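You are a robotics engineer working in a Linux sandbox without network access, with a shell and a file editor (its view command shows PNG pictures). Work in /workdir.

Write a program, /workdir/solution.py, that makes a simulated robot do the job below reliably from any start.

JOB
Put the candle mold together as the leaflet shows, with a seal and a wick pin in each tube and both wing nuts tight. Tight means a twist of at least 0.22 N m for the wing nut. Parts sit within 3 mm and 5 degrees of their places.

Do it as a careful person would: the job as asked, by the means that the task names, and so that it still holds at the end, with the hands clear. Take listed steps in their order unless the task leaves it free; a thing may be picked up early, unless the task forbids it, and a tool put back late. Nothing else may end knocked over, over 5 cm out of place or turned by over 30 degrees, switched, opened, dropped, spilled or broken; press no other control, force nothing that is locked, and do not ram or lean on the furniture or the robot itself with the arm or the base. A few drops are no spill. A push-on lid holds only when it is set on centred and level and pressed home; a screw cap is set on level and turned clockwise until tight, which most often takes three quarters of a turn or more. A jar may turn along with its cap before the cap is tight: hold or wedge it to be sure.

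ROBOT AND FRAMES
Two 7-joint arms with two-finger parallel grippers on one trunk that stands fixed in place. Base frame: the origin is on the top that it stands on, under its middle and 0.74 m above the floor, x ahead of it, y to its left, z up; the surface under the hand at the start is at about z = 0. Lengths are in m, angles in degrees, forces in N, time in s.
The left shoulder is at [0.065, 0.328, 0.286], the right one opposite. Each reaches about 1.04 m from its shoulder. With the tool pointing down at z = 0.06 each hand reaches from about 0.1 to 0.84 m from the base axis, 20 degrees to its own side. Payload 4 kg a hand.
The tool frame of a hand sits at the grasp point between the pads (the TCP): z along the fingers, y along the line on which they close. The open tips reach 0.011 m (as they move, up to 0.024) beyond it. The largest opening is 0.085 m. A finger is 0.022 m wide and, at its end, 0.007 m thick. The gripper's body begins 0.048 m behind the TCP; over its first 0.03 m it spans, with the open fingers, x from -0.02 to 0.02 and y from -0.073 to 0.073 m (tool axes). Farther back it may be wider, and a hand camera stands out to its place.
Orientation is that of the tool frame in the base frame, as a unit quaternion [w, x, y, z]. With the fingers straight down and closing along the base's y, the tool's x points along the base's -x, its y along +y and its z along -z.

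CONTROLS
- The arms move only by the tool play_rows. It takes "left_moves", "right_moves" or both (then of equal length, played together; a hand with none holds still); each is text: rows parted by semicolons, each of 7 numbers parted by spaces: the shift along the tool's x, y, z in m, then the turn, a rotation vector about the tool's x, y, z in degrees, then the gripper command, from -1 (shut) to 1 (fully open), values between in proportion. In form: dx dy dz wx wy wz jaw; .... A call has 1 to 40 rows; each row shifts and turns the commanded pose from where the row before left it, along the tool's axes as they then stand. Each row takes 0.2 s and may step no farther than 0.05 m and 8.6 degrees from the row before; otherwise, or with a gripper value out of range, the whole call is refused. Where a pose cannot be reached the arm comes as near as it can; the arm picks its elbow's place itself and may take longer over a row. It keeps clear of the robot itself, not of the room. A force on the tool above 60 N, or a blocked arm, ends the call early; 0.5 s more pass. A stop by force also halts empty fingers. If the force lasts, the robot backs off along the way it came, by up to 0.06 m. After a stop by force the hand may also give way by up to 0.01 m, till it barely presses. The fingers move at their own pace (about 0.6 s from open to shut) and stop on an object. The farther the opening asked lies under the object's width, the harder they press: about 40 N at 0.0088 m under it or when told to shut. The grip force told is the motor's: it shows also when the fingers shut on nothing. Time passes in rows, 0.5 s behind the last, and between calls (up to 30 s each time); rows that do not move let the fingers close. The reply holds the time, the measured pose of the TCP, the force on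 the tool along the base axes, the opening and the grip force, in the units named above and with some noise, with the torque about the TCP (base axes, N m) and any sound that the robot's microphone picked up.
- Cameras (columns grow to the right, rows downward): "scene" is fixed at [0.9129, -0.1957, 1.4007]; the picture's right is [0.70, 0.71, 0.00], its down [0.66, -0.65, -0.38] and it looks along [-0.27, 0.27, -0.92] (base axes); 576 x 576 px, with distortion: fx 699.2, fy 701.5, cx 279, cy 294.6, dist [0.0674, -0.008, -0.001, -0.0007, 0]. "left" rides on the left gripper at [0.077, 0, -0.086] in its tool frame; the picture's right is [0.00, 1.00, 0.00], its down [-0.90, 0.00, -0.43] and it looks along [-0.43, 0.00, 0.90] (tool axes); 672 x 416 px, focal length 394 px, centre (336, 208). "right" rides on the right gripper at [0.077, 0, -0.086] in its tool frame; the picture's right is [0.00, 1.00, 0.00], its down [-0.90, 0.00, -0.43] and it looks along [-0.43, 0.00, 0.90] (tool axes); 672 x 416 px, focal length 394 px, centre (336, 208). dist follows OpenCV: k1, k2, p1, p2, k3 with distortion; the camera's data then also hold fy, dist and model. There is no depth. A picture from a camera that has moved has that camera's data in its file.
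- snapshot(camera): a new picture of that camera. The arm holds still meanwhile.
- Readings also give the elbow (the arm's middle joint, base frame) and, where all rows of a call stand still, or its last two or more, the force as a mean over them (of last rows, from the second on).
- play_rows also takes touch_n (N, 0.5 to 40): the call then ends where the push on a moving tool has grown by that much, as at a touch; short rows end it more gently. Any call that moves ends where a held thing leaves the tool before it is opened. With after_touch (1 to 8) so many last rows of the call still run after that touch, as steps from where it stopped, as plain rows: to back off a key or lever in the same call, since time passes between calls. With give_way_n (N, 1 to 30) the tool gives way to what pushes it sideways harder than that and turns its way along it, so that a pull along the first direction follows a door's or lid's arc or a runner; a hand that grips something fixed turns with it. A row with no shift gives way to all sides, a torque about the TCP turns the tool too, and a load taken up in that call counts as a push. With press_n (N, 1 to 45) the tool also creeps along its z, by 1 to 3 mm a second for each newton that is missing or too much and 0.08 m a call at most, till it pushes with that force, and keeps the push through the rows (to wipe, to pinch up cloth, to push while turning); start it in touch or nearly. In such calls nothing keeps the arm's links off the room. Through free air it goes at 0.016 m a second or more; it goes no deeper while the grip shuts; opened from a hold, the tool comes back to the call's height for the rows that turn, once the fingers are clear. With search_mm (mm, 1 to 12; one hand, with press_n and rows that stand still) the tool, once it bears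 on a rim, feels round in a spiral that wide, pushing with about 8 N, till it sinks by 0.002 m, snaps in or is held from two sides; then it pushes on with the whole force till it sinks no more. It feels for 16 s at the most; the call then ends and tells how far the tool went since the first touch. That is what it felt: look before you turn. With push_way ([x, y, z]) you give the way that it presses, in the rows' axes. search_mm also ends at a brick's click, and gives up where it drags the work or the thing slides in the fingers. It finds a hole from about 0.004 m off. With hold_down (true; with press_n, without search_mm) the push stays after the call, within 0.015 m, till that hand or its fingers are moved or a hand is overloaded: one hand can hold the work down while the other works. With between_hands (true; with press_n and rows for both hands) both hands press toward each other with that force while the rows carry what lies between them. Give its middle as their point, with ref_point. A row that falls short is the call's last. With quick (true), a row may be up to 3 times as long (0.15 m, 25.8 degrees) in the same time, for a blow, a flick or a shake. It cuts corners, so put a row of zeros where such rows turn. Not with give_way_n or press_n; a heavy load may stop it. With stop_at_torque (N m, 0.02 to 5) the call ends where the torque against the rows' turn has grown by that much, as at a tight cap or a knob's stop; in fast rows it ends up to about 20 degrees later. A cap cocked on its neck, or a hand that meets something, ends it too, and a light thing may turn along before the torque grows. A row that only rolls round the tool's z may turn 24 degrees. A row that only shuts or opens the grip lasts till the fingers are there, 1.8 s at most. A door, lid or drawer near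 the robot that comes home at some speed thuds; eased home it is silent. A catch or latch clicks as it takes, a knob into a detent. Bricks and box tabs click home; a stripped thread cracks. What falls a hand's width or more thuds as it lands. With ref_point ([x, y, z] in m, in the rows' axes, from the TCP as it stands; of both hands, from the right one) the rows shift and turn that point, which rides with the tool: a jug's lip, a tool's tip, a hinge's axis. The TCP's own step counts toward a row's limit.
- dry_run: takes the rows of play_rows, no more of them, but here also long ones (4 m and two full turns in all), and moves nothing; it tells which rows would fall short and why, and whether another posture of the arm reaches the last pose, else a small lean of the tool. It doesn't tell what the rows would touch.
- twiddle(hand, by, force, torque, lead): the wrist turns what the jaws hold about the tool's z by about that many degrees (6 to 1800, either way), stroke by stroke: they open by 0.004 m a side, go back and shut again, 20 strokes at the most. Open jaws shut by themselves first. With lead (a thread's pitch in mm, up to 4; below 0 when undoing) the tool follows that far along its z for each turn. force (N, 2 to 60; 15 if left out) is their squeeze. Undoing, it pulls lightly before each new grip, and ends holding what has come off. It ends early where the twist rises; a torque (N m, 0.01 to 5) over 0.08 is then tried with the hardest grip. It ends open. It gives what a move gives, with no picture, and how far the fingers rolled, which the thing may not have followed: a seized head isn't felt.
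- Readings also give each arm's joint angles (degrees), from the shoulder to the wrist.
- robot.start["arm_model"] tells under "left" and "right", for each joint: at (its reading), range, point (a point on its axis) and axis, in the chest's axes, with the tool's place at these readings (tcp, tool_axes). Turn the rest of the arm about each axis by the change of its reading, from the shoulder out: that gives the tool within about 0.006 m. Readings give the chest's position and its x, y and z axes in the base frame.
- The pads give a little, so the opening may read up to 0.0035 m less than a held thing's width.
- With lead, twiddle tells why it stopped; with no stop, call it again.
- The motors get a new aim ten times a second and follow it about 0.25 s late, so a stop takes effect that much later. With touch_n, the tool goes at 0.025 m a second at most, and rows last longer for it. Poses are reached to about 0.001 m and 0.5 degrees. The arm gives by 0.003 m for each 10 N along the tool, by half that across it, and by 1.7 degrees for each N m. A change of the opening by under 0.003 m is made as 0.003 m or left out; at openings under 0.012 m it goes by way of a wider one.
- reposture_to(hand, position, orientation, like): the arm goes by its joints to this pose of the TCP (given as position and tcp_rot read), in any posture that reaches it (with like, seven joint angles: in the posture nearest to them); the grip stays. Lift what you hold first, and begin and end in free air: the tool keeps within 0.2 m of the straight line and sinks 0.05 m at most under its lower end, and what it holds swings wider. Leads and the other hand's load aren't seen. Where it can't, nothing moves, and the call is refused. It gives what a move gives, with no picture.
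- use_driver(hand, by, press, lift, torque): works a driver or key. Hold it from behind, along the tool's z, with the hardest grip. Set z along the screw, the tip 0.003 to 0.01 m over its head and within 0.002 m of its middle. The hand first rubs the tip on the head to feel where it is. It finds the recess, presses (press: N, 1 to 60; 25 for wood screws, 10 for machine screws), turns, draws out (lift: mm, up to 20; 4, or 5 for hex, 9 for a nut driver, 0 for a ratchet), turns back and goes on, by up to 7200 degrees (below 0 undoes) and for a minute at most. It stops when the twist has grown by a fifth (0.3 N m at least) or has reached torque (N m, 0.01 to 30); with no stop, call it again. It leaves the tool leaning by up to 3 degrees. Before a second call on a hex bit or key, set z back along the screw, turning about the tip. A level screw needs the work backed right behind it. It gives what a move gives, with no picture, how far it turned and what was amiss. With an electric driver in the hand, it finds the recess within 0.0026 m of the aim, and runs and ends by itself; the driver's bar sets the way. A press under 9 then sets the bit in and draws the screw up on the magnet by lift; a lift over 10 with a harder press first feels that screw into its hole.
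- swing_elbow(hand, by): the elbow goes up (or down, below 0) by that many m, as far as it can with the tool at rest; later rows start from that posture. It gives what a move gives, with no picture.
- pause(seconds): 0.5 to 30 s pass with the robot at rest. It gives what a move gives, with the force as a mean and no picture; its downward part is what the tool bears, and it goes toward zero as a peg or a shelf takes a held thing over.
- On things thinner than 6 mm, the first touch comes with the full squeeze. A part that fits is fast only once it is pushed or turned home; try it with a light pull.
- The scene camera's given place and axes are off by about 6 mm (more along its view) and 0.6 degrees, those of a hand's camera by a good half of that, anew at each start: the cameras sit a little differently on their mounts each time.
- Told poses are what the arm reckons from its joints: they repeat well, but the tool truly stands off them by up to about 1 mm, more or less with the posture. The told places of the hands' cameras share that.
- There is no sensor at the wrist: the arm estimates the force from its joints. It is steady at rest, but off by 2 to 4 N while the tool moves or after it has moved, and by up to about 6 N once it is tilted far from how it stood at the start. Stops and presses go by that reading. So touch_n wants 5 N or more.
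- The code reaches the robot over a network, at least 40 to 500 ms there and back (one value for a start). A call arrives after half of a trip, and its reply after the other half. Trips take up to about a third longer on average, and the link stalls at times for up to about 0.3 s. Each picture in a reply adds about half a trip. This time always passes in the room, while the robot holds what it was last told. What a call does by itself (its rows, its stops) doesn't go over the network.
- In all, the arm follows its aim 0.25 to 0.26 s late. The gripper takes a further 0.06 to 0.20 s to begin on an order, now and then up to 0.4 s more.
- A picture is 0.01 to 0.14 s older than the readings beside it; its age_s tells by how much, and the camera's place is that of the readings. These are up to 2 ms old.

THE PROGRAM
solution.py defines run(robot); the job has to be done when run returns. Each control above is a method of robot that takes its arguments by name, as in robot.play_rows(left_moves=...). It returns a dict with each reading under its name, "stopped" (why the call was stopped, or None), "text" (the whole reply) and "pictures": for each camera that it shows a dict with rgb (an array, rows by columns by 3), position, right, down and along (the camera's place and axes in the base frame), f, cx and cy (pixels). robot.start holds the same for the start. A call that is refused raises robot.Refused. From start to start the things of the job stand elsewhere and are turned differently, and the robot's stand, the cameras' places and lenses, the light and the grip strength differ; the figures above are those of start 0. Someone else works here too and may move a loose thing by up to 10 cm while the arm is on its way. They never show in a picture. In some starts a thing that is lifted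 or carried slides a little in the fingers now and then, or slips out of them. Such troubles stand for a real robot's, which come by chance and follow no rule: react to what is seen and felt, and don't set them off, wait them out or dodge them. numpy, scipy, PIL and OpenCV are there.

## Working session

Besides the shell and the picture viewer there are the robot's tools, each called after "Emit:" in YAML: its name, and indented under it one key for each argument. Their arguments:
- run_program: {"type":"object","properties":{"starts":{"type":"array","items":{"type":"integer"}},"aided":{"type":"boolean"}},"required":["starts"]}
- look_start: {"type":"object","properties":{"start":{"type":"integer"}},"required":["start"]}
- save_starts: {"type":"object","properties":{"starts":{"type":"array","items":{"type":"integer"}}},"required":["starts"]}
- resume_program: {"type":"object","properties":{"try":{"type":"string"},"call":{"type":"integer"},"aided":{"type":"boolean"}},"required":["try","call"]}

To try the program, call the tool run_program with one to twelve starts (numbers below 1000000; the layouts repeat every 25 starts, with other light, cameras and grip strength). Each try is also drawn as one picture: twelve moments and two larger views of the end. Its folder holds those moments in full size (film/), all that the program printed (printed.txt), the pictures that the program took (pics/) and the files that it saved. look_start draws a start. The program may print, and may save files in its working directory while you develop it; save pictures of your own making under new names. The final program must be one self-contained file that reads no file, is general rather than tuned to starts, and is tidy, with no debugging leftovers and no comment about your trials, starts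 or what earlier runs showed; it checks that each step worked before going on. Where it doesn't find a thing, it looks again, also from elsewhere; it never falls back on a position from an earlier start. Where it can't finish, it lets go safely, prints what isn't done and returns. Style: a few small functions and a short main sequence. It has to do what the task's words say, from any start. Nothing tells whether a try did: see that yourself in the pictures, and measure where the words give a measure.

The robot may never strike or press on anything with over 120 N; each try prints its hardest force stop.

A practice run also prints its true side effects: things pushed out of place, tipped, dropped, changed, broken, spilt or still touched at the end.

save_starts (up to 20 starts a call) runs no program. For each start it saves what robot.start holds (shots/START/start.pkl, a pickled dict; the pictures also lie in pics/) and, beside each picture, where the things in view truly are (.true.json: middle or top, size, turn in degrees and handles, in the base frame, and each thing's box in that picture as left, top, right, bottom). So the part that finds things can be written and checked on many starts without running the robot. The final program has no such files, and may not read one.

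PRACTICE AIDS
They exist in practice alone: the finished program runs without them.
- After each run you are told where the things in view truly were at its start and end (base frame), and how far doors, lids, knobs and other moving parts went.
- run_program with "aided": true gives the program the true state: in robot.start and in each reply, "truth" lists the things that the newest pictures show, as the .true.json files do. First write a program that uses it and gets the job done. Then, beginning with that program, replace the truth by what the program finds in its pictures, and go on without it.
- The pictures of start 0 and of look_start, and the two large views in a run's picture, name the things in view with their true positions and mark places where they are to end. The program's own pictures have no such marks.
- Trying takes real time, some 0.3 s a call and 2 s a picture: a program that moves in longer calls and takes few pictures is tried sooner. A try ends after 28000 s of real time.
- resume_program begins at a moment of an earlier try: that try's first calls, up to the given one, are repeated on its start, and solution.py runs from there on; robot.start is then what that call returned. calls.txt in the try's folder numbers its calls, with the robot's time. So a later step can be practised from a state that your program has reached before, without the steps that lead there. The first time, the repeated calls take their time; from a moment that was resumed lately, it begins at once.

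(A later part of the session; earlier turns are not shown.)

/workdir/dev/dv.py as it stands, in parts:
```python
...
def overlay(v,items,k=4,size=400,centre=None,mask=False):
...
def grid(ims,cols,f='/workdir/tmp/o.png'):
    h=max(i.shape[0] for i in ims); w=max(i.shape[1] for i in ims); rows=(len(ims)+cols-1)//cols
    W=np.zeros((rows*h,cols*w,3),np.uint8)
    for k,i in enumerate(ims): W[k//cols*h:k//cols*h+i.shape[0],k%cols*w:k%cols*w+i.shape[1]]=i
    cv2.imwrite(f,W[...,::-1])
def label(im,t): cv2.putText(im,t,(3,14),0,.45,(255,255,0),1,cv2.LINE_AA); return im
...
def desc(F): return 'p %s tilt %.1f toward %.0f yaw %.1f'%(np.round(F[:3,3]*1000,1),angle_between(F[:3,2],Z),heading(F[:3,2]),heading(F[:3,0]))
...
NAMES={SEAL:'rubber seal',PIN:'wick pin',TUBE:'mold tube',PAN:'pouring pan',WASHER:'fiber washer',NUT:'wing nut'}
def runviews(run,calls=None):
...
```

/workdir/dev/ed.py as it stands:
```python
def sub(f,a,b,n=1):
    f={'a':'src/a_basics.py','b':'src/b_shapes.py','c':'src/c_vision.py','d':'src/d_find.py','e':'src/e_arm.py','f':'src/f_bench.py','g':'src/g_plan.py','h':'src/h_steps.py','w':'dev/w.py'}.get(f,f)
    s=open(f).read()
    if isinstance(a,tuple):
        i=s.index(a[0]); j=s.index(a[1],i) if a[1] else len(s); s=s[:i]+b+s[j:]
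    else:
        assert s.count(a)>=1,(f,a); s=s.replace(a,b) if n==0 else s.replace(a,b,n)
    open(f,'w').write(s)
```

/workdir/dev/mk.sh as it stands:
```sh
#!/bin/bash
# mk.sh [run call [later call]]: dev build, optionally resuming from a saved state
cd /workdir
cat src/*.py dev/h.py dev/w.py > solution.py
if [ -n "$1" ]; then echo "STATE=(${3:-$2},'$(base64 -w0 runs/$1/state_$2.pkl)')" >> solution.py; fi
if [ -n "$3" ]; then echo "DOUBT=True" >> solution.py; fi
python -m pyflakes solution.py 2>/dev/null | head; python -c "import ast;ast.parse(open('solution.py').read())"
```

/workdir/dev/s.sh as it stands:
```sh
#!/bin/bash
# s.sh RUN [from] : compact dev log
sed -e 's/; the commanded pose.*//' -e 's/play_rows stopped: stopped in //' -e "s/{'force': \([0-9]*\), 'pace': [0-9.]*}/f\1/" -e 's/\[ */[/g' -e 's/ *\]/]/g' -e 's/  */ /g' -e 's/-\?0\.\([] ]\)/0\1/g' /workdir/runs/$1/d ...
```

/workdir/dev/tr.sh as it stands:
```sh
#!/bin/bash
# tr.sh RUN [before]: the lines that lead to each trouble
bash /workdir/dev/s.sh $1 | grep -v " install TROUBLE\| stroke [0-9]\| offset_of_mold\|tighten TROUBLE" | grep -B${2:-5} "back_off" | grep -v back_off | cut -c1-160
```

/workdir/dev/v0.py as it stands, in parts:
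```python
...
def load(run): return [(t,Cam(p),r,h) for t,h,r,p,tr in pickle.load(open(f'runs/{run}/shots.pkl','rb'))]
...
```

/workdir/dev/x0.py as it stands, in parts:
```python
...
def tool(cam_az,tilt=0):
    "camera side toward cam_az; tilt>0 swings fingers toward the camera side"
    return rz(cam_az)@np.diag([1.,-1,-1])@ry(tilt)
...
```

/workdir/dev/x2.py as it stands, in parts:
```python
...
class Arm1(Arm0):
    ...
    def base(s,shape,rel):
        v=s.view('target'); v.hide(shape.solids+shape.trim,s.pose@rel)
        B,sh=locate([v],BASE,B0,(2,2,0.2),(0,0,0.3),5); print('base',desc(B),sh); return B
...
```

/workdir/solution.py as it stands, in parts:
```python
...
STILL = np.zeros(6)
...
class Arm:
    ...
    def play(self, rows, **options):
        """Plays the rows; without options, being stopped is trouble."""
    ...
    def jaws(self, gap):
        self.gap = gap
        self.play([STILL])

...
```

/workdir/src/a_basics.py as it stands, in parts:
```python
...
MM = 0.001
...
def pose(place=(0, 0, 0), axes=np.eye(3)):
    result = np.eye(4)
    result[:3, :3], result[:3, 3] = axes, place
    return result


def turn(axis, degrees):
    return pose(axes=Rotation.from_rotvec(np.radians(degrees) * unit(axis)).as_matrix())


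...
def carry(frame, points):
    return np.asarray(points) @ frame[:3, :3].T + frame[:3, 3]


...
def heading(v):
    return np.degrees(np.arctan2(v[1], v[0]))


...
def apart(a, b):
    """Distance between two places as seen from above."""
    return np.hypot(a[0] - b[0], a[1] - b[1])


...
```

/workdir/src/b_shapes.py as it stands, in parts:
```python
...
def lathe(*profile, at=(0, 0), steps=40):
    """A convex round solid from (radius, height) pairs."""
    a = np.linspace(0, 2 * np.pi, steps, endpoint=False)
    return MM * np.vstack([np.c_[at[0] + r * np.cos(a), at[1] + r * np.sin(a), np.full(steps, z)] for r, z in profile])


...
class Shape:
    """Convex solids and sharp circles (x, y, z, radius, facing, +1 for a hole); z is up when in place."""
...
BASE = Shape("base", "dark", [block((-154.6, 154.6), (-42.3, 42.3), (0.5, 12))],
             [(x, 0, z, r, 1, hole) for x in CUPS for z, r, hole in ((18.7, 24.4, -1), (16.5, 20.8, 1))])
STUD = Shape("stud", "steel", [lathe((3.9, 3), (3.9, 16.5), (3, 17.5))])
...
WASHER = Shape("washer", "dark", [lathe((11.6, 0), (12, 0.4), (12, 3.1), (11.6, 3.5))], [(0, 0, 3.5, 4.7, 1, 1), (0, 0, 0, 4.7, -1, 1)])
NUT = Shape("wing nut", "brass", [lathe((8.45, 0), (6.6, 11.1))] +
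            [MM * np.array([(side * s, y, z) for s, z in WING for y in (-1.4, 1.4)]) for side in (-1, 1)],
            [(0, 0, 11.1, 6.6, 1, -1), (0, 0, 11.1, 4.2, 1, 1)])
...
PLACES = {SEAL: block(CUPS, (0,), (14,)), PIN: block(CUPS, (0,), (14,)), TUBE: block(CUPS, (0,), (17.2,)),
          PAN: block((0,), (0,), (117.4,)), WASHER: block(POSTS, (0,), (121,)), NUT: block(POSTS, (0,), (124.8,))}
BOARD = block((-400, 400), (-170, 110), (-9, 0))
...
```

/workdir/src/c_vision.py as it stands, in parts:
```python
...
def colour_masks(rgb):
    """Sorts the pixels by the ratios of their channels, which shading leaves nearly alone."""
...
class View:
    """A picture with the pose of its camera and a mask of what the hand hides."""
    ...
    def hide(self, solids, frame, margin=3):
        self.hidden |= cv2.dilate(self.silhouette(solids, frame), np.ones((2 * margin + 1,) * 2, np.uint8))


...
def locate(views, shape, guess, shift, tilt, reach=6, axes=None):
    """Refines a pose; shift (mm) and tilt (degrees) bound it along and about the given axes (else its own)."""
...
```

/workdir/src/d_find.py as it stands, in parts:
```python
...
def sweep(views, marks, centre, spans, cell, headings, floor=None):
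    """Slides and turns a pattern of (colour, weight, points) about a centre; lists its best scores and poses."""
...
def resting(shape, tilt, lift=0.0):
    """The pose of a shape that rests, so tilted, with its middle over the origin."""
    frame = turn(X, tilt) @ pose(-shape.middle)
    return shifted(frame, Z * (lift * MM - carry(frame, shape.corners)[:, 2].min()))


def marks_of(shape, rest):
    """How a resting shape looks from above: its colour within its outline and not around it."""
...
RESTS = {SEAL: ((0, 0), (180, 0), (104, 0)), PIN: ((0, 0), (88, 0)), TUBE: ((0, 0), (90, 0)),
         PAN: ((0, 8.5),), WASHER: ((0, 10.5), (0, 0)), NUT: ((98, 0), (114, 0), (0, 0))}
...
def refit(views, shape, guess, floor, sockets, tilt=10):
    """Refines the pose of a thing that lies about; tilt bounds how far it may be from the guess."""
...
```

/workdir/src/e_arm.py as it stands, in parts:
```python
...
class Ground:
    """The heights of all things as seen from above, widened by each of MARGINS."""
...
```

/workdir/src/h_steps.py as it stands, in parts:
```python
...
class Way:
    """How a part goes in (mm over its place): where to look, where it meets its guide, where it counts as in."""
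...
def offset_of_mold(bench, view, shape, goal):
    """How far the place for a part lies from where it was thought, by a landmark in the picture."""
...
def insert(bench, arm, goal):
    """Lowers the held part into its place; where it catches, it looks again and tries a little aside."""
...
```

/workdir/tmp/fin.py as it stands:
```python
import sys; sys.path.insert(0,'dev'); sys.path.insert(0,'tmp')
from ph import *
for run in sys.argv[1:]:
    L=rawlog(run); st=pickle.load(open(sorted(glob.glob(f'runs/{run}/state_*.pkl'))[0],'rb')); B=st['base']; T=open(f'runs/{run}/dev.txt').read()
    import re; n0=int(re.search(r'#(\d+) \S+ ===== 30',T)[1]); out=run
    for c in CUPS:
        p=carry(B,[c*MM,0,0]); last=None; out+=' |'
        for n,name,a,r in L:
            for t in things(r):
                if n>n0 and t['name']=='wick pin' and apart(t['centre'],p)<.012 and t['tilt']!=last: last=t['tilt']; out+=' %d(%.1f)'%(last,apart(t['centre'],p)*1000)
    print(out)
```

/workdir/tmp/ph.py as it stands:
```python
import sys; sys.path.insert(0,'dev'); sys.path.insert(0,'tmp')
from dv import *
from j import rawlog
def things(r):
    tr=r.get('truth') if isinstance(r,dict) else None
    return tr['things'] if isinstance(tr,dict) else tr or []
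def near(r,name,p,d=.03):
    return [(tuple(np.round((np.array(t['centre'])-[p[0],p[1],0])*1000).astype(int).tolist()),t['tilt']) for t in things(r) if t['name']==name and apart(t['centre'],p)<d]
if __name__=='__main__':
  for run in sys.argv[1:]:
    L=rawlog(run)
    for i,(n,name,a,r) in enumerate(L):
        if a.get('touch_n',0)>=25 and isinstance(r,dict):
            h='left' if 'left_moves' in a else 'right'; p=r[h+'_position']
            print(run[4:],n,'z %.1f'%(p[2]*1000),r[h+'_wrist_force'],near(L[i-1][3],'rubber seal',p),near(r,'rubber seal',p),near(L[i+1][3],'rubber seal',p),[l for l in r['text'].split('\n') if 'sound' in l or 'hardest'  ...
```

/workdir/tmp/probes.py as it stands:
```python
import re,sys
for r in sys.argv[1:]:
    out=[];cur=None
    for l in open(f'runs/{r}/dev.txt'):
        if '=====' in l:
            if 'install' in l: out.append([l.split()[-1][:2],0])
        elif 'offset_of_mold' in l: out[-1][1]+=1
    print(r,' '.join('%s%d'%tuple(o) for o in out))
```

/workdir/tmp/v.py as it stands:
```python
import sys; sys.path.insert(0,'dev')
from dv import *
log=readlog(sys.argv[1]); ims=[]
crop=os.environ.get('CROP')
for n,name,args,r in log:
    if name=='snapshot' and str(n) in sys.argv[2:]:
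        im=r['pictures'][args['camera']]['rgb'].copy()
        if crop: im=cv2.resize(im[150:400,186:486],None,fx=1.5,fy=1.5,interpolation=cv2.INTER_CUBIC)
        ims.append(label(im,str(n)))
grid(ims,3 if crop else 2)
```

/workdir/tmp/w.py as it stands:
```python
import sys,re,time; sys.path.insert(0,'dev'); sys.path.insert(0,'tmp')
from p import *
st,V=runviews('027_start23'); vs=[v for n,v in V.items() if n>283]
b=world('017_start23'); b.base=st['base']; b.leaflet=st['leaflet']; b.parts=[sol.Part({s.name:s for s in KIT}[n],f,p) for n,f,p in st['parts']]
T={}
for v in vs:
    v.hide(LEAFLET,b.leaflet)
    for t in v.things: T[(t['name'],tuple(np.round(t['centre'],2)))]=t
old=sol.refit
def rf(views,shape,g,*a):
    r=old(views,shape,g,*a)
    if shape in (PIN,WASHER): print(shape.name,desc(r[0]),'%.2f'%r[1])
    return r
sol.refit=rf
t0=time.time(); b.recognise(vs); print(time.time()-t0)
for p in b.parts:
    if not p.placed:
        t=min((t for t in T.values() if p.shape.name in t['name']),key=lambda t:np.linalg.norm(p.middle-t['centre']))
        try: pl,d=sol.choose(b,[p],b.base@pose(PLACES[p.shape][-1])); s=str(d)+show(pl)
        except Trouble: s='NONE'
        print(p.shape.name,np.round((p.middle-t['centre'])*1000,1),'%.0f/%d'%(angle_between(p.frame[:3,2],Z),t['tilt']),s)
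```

```bash
cd /workdir; ls runs | tail -5; for s in 50 53 56 61; do echo "== $s"; bash dev/tr.sh 031_start$s 4; done; python tmp/probes.py 031_start50 031_start53 031_start56 031_start61; python tmp/fin.py 031_start50 031_start53 031_start56 031_start61
```

```text
030_start40
031_start50
031_start53
031_start56
031_start61
== 50
#107 235s choose s0/d3.8 seal direct l e7.1 (3.5/16 3.6/16) a0 lean 18>0 roll 3>36 at [0.614 0.523 0.014]
#111 243s inspect n2 [0.9, 0.91] 0.91 moved d [0.1 -0.2 0.2] r [-0.2 0.1 0.2] err [-0.1 0.2 0.1] tilt 18.1/19
#115 254s inspect TROUBLE the seal is not where it was
#115 254s grasp TROUBLE the seal is not where it was
--
#402 828s inspect n1 [0.74] 0.83 moved d [0.1 0.2 0] r [0 0 -1.1] err [-0.3 -0.5 0] tilt 0.0/0
#405 834s grasp width 39.2 tool err d [0.3 -0.8 -0.4] r [0 0 0.3]
 #407 row 5 (left hand): the held thing left the tool
#407 838s travel TROUBLE the left arm was stopped: stopped in row 5 (left hand): the held thing left the tool
== 53
#405 776s inspect n1 [0.89] 0.88 moved d [-0.5 -0.7 0] r [0 0 0] err [-0.3 -0.6 -0.6] tilt 0.0/0
#408 782s grasp width 54.1 tool err d [-0.6 -0.3 0.5] r [0.3 0 0]
 #410 row 5 (left hand): the held thing left the tool
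#410 784s travel TROUBLE the left arm was stopped: stopped in row 5 (left hand): the held thing left the tool
--
#692 1358s inspect n2 [0.22, 0.88] 0.66 moved d [-6. -3.9 0] r [0 0 5.8] err [-0.4 0.7 -0.7] tilt 0.0/0
#692 1358s choose s0/d4.8 wing nut direct l e7.3 (3.8/16 3.5/16) a0 lean 0>0 roll -4>55 at [0.531 0.027 0.019]
#695 1367s inspect TROUBLE the wing nut is not where it was
#695 1367s grasp TROUBLE the wing nut is not where it was
== 56
#695 1573s feel f6 above 0.5 xy [-0.1 -0.6] F [0.3 1.6 1.3] 
#697 1576s set_down 
#704 1588s inspect n2 [0.17, 0.51] 0.47 moved d [-11.1 -8.9 16.] r [139. 3.5 6.] err [0.8 1. -3.7] tilt 138.9/0
#704 1588s choose TROUBLE no loose part of this kind is in sight and within reach
== 61
#137 284s grasp width 31.6 tool err d [-0.3 -0.7 0.7] r [-0.2 0 -0.1]
 #138 row 4 (left hand): the held thing left the tool
#143 299s feel f6 above 10.0 xy [0.2 0.3] F [0 2.3 5.5] touch
#145 302s set_down 
--
#524 1026s inspect n1 [0.84] 0.83 moved d [0.4 0 0] r [0 0 -0.7] err [-0.4 0.5 0.2] tilt 0.0/0
#526 1030s grasp width 22.8 tool err d [0.3 0.3 0.1] r [0.1 -0.2 0.1]
 #528 row 5 (left hand): the held thing left the tool
#528 1032s travel TROUBLE the left arm was stopped: stopped in row 5 (left hand): the held thing left the tool
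--
#742 1454s feel f10 above -1.3 xy [0.7 0.2] F [0.1 0.1 1.2] 
#742 1454s start_thread False p [424.7 82.6 190.4] tilt 179.9>98 yaw -164.3
#748 1472s feel f6 above 0.5 xy [-0.6 -0.3] F [0.4 0.7 2.3] 
#750 1475s set_down 
031_start50 se1 se1 se1 se2 pi1 pi1 pi1 pi1 tu1 tu1 tu1 tu1 pa1 wa2 wa1 nu1 nu2
031_start53 se1 se1 se1 se1 pi1 pi1 pi1 pi1 tu1 tu1 tu1 tu1 pa1 wa1 wa1 nu1 nu2
031_start56 se1 se1 se1 se1 pi1 pi1 pi1 pi1 tu1 tu1 tu1 tu1 pa1 wa1 wa1 nu1 nu1
031_start61 se1 se1 se1 se1 pi1 pi1 pi1 pi1 tu1 tu1 tu1 tu1 pa1 wa1 wa2 nu5 nu1
031_start50 | 4(5.5) 2(1.0) 3(1.9) | 4(5.0) 2(1.4) | 4(5.3) 3(1.5) 1(2.5) | 4(4.9) 1(0.2)
031_start53 | 4(5.6) 2(0.4) | 4(4.3) 1(2.1) 2(2.1) | 4(4.9) 1(2.6) 2(2.6) | 4(2.3) 1(3.7) 3(3.8)
031_start56 | 4(5.5) 1(0.6) | 4(5.6) 2(1.1) | 4(4.5) 2(1.0) | 4(5.1) 2(2.6)
031_start61 | 4(3.3) 1(2.6) | 4(3.1) 2(2.8) | 4(3.3) 1(2.4) 2(2.4) | 4(3.2) 1(2.8)
```

```bash
cd /workdir && bash dev/s.sh 031_start61 | awk '{n=substr($1,2)+0} n>=670 && n<=835' | grep -v "stroke\|inspect" | cut -c1-140 | head -50; for r in 031_start50 031_start53 031_start56; do bash dev/s.sh $r | grep -B2 start_thread | cut -c1-110; done
```

```text
#671 1288s grasp width 36.4 tool err d [-3.9 -1.9 -1.6] r [0.2 -0.7 -0.3]
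#678 1306s feel f6 above 1.6 xy [1.4 -0.5] F [2.1 1.6 2.6] 
#680 1308s set_down 
#687 1318s choose s0/d4.8 wing nut direct l e7.0 (3.6/16 3.4/16) a0 lean 0>0 roll 38>83 at [0.615 0.091 0.02]
#693 1342s grasp width 4.0 tool err d [0.7 0.5 0] r [-0.1 0.1 0.3]
#697 1350s check_load [0.47, 0.45, 0.52] w 4.0 grip d [0.5 -0.3 0.5] r [0 0 0] err [-0.3 -0.5 -0.7] tilt 0.2/1
#699 1351s check_load [0.35, 0.34, 0.33] w 4.0 grip d [0 -0.3 0.1] r [0 0 0] err [-0.1 -1.4 -0.6] tilt 0.3/1
#699 1351s offset_of_mold [2. -3.1 0] 1.00
#702 1356s feel f6 above 10.9 xy [-0.1 0.3] F [0.5 1.1 2.5] touch
#704 1367s feel f10 above -0.2 xy [-0.3 0.7] F [0.6 -0.2 0.9] 
#704 1367s start_thread False p [423.2 83.4 191.6] tilt 179.7>71 yaw -164.5
#709 1378s check_load [0.33, 0.33, 0.41] w 4.0 grip d [-0.1 0.1 0.1] r [0 0 0] err [-0.1 -1.1 -0.8] tilt 0.5/0
#711 1380s check_load [0.37, 0.37, 0.39] w 4.0 grip d [0.1 -0.2 -0.1] r [0 0 0] err [-0.9 -0.8 -0.3] tilt 0.3/0
#711 1380s offset_of_mold [1.7 -2.8 0] 1.00
#715 1386s feel f6 above 10.8 xy [0 -0.1] F [-0.4 2.3 1.3] touch
#717 1397s feel f10 above -1.4 xy [-0.3 -0.2] F [0.1 -0.5 0.4] 
#717 1397s start_thread False p [423.3 82.5 190.4] tilt 179.8>-82 yaw -164.9
#722 1408s check_load [0.36, 0.37, 0.49] w 4.0 grip d [0 0.3 0] r [0 0 0] err [-0.5 -1.3 -1.] tilt 0.2/0
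#724 1409s check_load [0.36, 0.36, 0.37] w 4.0 grip d [0 -0.2 0] r [0 0 0] err [-0.4 -1.6 -0.4] tilt 0.1/0
#724 1409s offset_of_mold [1.8 -3.2 0] 0.93
#728 1415s feel f6 above 10.8 xy [0.1 -0.2] F [0.6 0 2.4] touch
#730 1426s feel f10 above -1.0 xy [-0.2 0.3] F [0.6 1. 0.5] 
#730 1426s start_thread False p [423.6 82.4 190.9] tilt 179.7>-37 yaw -164.5
#735 1437s check_load [0.37, 0.36, 0.5] w 4.0 grip d [-0.1 0.3 0.1] r [0 0 0] err [0.4 -0.7 -0.9] tilt 0.5/0
#737 1439s check_load [0.34, 0.35, 0.36] w 4.0 grip d [0 -0.3 0] r [0 0 0] err [-0.5 -1.2 -0.4] tilt 0.1/0
#737 1439s offset_of_mold [1.9 -3.1 0] 1.00
#740 1443s feel f6 above 10.7 xy [0.3 -0.1] F [-0.6 0.1 3.] touch
#742 1454s feel f10 above -1.3 xy [0.7 0.2] F [0.1 0.1 1.2] 
#742 1454s start_thread False p [424.7 82.6 190.4] tilt 179.9>98 yaw -164.3
#742 1454s install TROUBLE the wing nut does not take the thread
#748 1472s feel f6 above 0.5 xy [-0.6 -0.3] F [0.4 0.7 2.3] 
#750 1475s set_down 
#755 1480s back_off 
#761 1494s fit_in_place wing nut n2 0.12 d [-0.3 -0.3 6.3] err [-194.8 -5.1 130.9] tilt 0.0/0
#789 1529s recognise 14 views: seal 0 wick pin 0 tube 0 pan 0 washer 0 wing nut 2
#789 1529s look_again 0.74 d [0.4 -0.1 0] r [0 0 0.1]
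#799 1551s grasp width 4.0 tool err d [0.3 0.3 -0.2] r [0.3 0.3 -0.2]
#802 1557s check_load [0.19, 0.42, 0.38] w 4.0 grip d [-0.1 -0.5 2.5] r [0 0 0] err [0.1 -1. -1.2] tilt 0.6/1
#804 1558s check_load [0.32, 0.31, 0.28] w 4.0 grip d [-0.1 -0.2 0] r [0 0 0] err [-0.4 -0.6 -1.5] tilt 0.1/0
#804 1558s offset_of_mold [1.3 -2.7 0] 0.93
#808 1564s feel f6 above 10.5 xy [0.2 -0.1] F [-0.3 0.7 1.1] touch
#810 1574s feel f10 above -12.0 xy [-1.4 2.4] F [-2.5 2. 2.3] touch
#811 1575s start_thread True p [423. 84.5 179.8] tilt 178.6>127 yaw -163.9
#646 1308s feel f6 above 9.4 xy [-0.5 1.] F [0.6 0.5 -0.4] touch
#648 1318s feel f10 above -12.0 xy [0.5 0.6] F [-0.9 1.8 -0.6] touch
#649 1319s start_thread True p [428. 82.3 177.6] tilt 179.4>109 yaw -163.7
--
#798 1673s feel f6 above 11.0 xy [0.5 0.1] F [0.6 0.1 -1.4] touch
#800 1684s feel f10 above -2.6 xy [-0.5 0.3] F [1. 0.6 -1.5] 
#800 1684s start_thread False p [598.3 298.5 189.2] tilt 179.4>-55 yaw -132.8
--
#810 1703s feel f6 above 8.9 xy [-1.8 2.1] F [-0.6 1.7 -1.9] touch
#812 1714s feel f10 above -12.0 xy [0.3 0.8] F [1.9 1.5 -2.3] touch
#813 1715s start_thread True p [596.8 301.4 177.] tilt 179.7>-40 yaw -132.9
#557 1048s feel f6 above 9.8 xy [-0.3 1.] F [-2. 2. -1.4] touch
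#559 1058s feel f10 above -12.0 xy [0.5 0.1] F [-4.5 3.8 -2.8] touch
#560 1059s start_thread True p [378.1 59. 177.2] tilt 179.4>16 yaw -170.4
--
#752 1456s feel f6 above 11.2 xy [0.3 0.1] F [0 -0.8 -0.9] touch
#754 1467s feel f10 above -4.0 xy [-0.6 1.9] F [-0.3 -2.1 -2.7] 
#754 1467s start_thread False p [568.9 258.8 191.4] tilt 179.5>7 yaw -137.5
--
#764 1484s feel f6 above 10.6 xy [-0.4 1.2] F [-2. -0.2 -0.5] touch
#766 1495s feel f10 above -12.0 xy [0.4 1.7] F [-1.8 0 -0.7] touch
#767 1496s start_thread True p [568.8 259.9 181.8] tilt 179.5>48 yaw -137.7
#569 1251s feel f6 above 10.1 xy [0.1 1.4] F [0.4 1.2 0.1] touch
#571 1261s feel f10 above -12.0 xy [0.4 0.6] F [0.4 3.7 0.7] touch
#572 1263s start_thread True p [359.3 27.3 176.6] tilt 179.4>56 yaw -175.0
--
#764 1690s feel f6 above 9.4 xy [-0.6 1.4] F [0.2 3.3 1.5] touch
#766 1701s feel f10 above -12.0 xy [-0.4 -0.4] F [-1.1 2.2 -1.6] touch
#767 1702s start_thread True p [574. 199.7 177.2] tilt 179.7>108 yaw -144.1
```

```bash
cd /workdir && bash dev/s.sh 031_start53 | awk '{n=substr($1,2)+0} n>=692 && n<=750' | cut -c1-140; CROP=1 python tmp/v.py 031_start53 695; cp tmp/o.png tmp/o1.png; python tmp/v.py 031_start56 699 700 701 702 703 704; python - <<'EOF'
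import cv2,numpy as np
a=cv2.imread('tmp/o1.png'); b=cv2.imread('tmp/o.png')
c=[cv2.resize(b[158:283,o+266:o+416],None,fx=3,fy=3,interpolation=cv2.INTER_CUBIC) for o in (0,672)]
cv2.imwrite('tmp/o.png',np.hstack([a]+c))
EOF
```

```text
#692 1358s inspect n2 [0.22, 0.88] 0.66 moved d [-6. -3.9 0] r [0 0 5.8] err [-0.4 0.7 -0.7] tilt 0.0/0
#692 1358s choose s0/d4.8 wing nut direct l e7.3 (3.8/16 3.5/16) a0 lean 0>0 roll -4>55 at [0.531 0.027 0.019]
#695 1367s inspect TROUBLE the wing nut is not where it was
#695 1367s grasp TROUBLE the wing nut is not where it was
#695 1367s install TROUBLE the wing nut is not where it was
#701 1373s back_off 
#705 1378s fit_in_place wing nut n2 0.09 d [-0.4 0.3 -0.5] err [13.6 158.9 123.5] tilt 0.0/0
#735 1422s recognise 14 views: seal 0 wick pin 0 tube 0 pan 0 washer 0 wing nut 1
#735 1422s look_again 0.85 d [0.1 -0.2 0] r [0 0 -0.2]
#735 1422s choose s0/d4.8 wing nut direct l e6.5 (2.9/16 3.5/16) a0 lean 0>0 roll -16>54 at [0.553 0.102 0.019]
#739 1430s inspect n2 [0.84, 0.84] 0.79 moved d [0.1 0 0] r [0 0 -0.7] err [0.1 0.3 -0.7] tilt 0.0/0
#742 1438s inspect n1 [0.72] 0.46 moved d [-0.6 0.1 0] r [0 0 0.4] err [-0.4 0.4 -0.7] tilt 0.0/0
#744 1442s grasp width 4.1 tool err d [0.3 -0.4 0.2] r [-0.3 0.4 0]
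#748 1450s check_load [0.09, 0.62, 0.66] w 4.1 grip d [1.1 0.5 4.1] r [0 -0.3 0] err [-0.4 0.3 -0.5] tilt 0.4/0
#750 1452s check_load [0.56, 0.56, 0.57] w 4.1 grip d [-0.1 0.1 0.3] r [0 0 0] err [-0.2 0.2 -1.2] tilt 0.3/1
#750 1452s offset_of_mold [2. -2.8 0] 0.87
```

View /workdir/tmp/o.png

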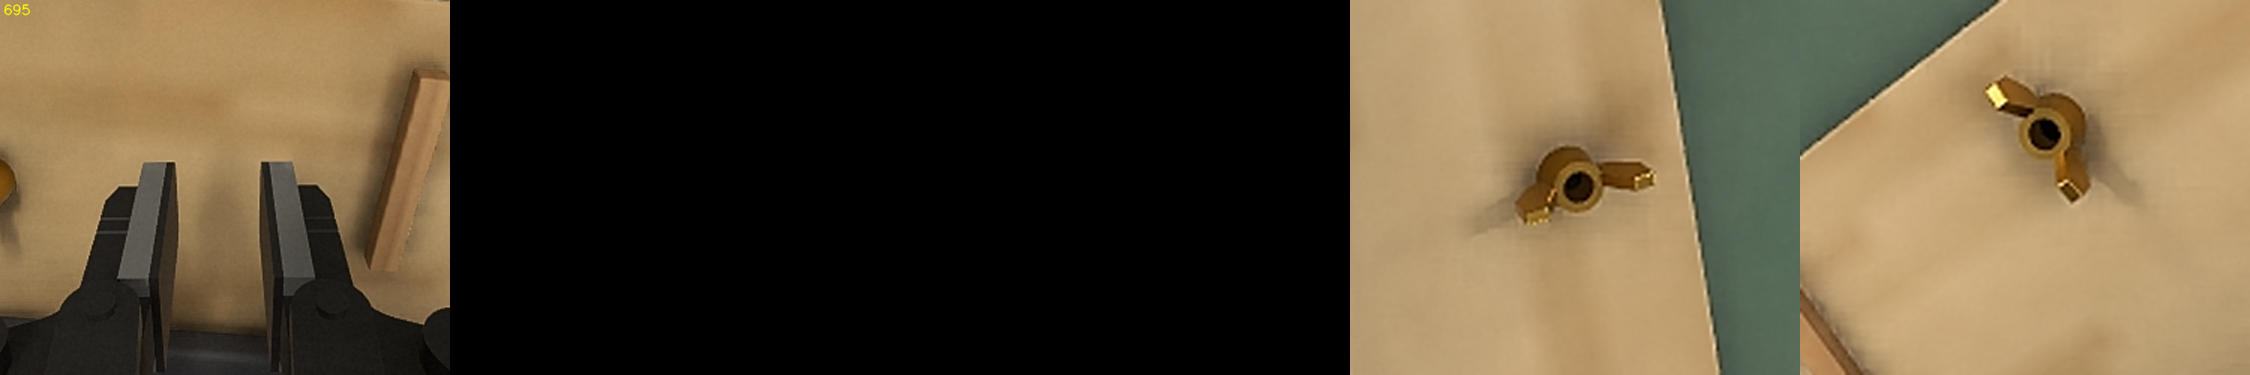

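```bash
cd /workdir && cat > tmp/c2.py <<'EOF'
import sys; sys.path.insert(0,'dev')
from dv import *
import re
D=[]
for run in sys.argv[1:]:
    cur=None; L=[]; ok={}
    for l in open(f'runs/{run}/dev.txt'):
        if '=====' in l: cur=l.split()[-1]; step=l.split()[3]; first=True
        if 'offset_of_mold' in l and cur in('nut','washer') and first: L.append((int(l.split()[0][1:]),cur,step)); first=False
        m=re.search(r'stroke \d+ p \[(.*?)\]',l)
        if m: ok.setdefault(step,[]).append(np.array(m[1].split(),float))
    st,V=runviews(run,{n for n,_,_ in L})
    for n,cur,step in L:
        v=V[n]; shape=NUT if cur=='nut' else WASHER
        goal=min((st['base']@pose(p) for p in PLACES[shape]),key=lambda g:apart(g[:3,3],v.tool[:3,3]))
        u=min((u for u in v.things if u['name']==NAMES[shape]),key=lambda u:np.linalg.norm(v.tool[:3,3]-u['centre']))
        F=pose(u['centre'])@turn(Z,heading(v.tool[:3,0]))@pose(-shape.middle)
        F,s=locate([v],shape,F,1,.3,6)
        D.append(dict(run=run,n=n,cur=cur,pic=dict(rgb=v.rgb,frame=v.frame,focal=v.focal,centre=v.centre,hidden=v.hidden,lens=v.lens),tool=v.tool,goal=goal,F=F,true=np.mean(ok[step],0)[:2]-goal[:2,3]*1000 if step in ok else None))
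pickle.dump(D,open('tmp/studs.pkl','wb'))
EOF
python tmp/c2.py 031_start50 031_start53 031_start56 031_start61 028_start10 028_start21 026_start27 026_start32
cat > tmp/c3.py <<'EOF'
import sys; sys.path.insert(0,'dev')
from dv import *
D=pickle.load(open('tmp/studs.pkl','rb'))
def mk(d):
    v=View.__new__(View); v.__dict__.update(d['pic']); v.hidden=v.hidden.copy(); v.masks=colour_masks(v.rgb); sh=NUT if d['cur']=='nut' else WASHER; v.hide(sh.solids,d['F']); return v
if __name__=='__main__':
    ims=[]
    for d in D[:4]+D[12:16]:
        v=mk(d); S=pose([*d['goal'][:2,3],.125]); ims.append(label(overlay(v,[(STUD,S)],k=3,size=330),'%s %d'%(d['run'],d['n'])))
    grid(ims,4)
EOF
python tmp/c3.py
```

```text
(no output)
```

View /workdir/tmp/o.png

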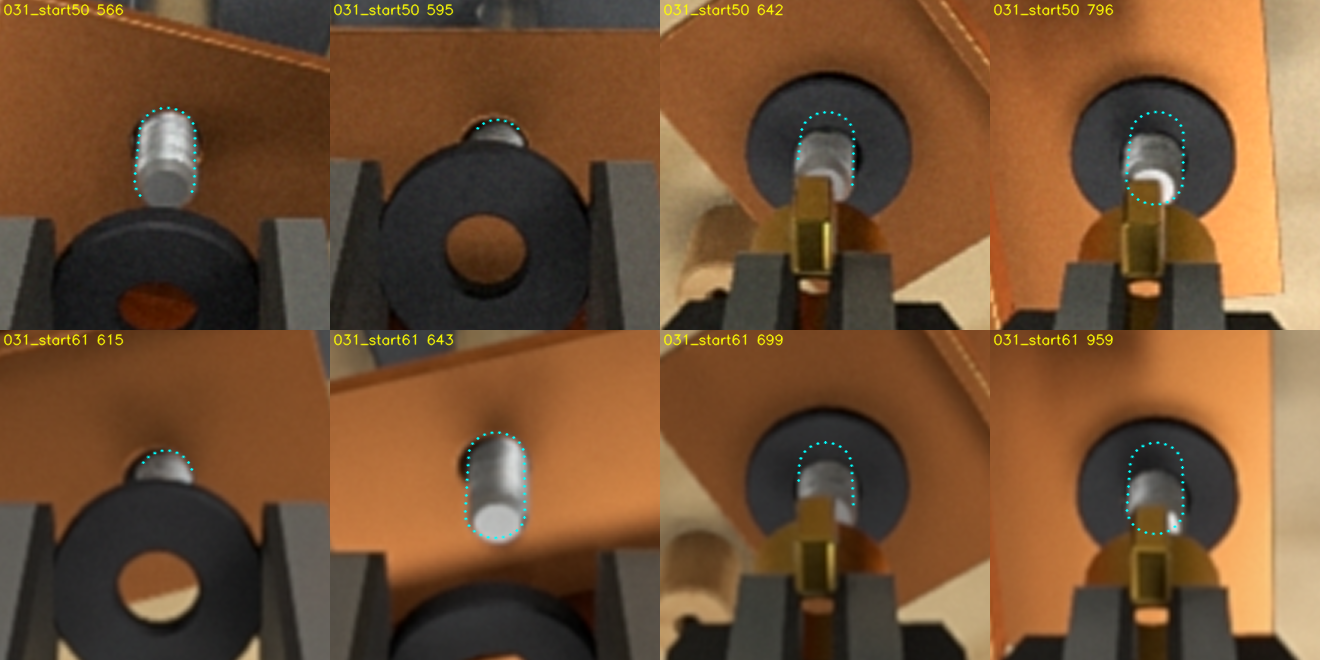

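```bash
cd /workdir && PYTHONPATH=dev python - <<'EOF'
from ed import sub
sub('b','STUD = Shape("stud", "steel", [lathe((3.9, 3), (3.9, 16.5), (3, 17.5))])\n','')
sub('b','''
KIT = {''','''STUDS = {shape: Shape("stud", "steel", [lathe((3.9, foot), (3.9, 132.8), (3, 133.8))])
         for shape, foot in ((WASHER, 119), (NUT, 123.4))}

KIT = {''')
sub('h','''    elif shape in (WASHER, NUT):
        mark, frame = STUD, pose([*goal[:2, 3], bench.base[2, 3] + 0.116])''','''    elif shape in STUDS:
        mark, frame = STUDS[shape], pose([*goal[:2, 3], bench.base[2, 3]])''')
sub('h','WASHER: Way(38, 12.5, 8.5), NUT: Way(28, 8.5, 11)','WASHER: Way(52, 12.5, 8.5), NUT: Way(40, 8.5, 11)')
sub('h','max(way.look - 14, way.guide + 5)','(way.guide + 7)')
EOF
cat > tmp/c4.py <<'EOF'
import sys; sys.path.insert(0,'tmp')
from c3 import *
import types
for d in D:
    if d['cur']!='nut': continue
    v=mk(d); b=types.SimpleNamespace(base=pose([0,0,d['goal'][2,3]-.1248]))
    o=sol.offset_of_mold(b,v,NUT,d['goal'])*1000; R=d['tool'][:2,:2]
    print(d['run'],d['n'],np.round(o[:2]@R,1),np.round(d['true']@R,1))
EOF
python tmp/c4.py
```

```text
031_start50 642 [-0.8 -0. ] [-0.6 -0.1]
031_start50 796 [-0.6 -0.5] [-0.3 -0.7]
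031_start53 555 [-1.   0.2] [-0.8  0.5]
031_start53 750 [-1.8 -0. ] [-2.2 -0.5]
031_start56 565 [-1.1  0.1] [-0.4  0.3]
031_start56 760 [-1.3  0.2] [-0.8  0.4]
031_start61 699 [-0.9  0.5] [0.1 0.9]
031_start61 959 [-2.5  0.1] [-0.8  0.5]
028_start10 774 [-1.4 -0.7] [-0.3 -1.2]
028_start10 922 [-1.1 -0.5] [ 0.2 -1.1]
028_start21 819 [-0.6 -0.3] [-0.2  0. ]
028_start21 970 [-0.9 -0. ] [-0.7  0.6]
026_start27 794 [-1.5  0.5] [-0.9  0.4]
026_start27 945 [-2.2 -0.3] [-1.3 -0.4]
026_start32 735 [-0.5 -0.1] [-0.4 -0.2]
026_start32 939 [-0.2 -0.2] [-0.6 -0.8]
```

```bash
cd /workdir && PYTHONPATH=dev python - <<'EOF'
from ed import sub
sub('b','(NUT, 123.4)','(NUT, 124.2)')
sub('h','(way.guide + 7)','(way.guide + 8)')
EOF
cat > tmp/c5.py <<'EOF'
import sys; sys.path.insert(0,'dev')
from dv import *
st,V=runviews('031_start56',set(range(699,705))); views=list(V.values())
u=min((u for u in views[-1].things if u['name']=='wing nut'),key=lambda u:u['centre'][2]); print(u['centre'],u['tilt'],u.get('turn'))
floor=partial(Ground([carry(st['base'],s) for s in (BOARD,*BASE.solids)]).heights,level=0)
c=pose([*u['centre'][:2],0])
for tilt,lift in RESTS[NUT]:
    rest=resting(NUT,tilt,lift)
    for score,place in sweep(views,marks_of(NUT,rest),c,(.02,.02),2.5*MM,np.arange(0,360,12),floor)[:2]:
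        F,s=refit(views,NUT,place@rest,floor,[])
        print(tilt,round(float(score),2),np.round((place[:3,3]-u['centre'])*1000,1),round(float(s),2),desc(F))
print([round(float(locate(views,NUT,pose([*u['centre'][:2],st['base'][2,3]])@turn(Z,a),(4,4,0),(0,0,15),8)[1]),2) for a in range(0,180,15)])
EOF
python tmp/c5.py
```

```text
[0.563, 0.019, 0.02] 0 None
98 0.48 [  0.    0.  -11.5] 0.22 p [570.1  25.6  16.9] tilt 98.1 toward -135 yaw -45.0
114 0.5 [  2.5   2.5 -11.5] 0.36 p [558.2  14.9  19. ] tilt 114.0 toward 42 yaw 132.4
0 0.61 [ -2.5   2.5 -11.5] 0.88 p [562.9  18.8   8.5] tilt 0.0 toward 64 yaw -49.9
[0.55, 0.54, 0.54, 0.57, 0.56, 0.55, 0.58, 0.89, 0.89, 0.89, 0.89, 0.58]
```

```bash
cd /workdir && PYTHONPATH=dev python - <<'EOF'
from ed import sub
sub('f','(0.02, 0.02), floor','(0.035, 0.035), floor')
sub('h','''            arm.play([STILL])
            if arm.load and''','''            arm.jaws(max(arm.gap - 4 * MM, 0.0) if arm.load else arm.gap)
            if arm.load and''')
EOF
bash dev/mk.sh && echo "LIMIT=6" >> solution.py; mkdir -p bak/src_5 && cp src/*.py bak/src_5/
```

```text
(no output)
```

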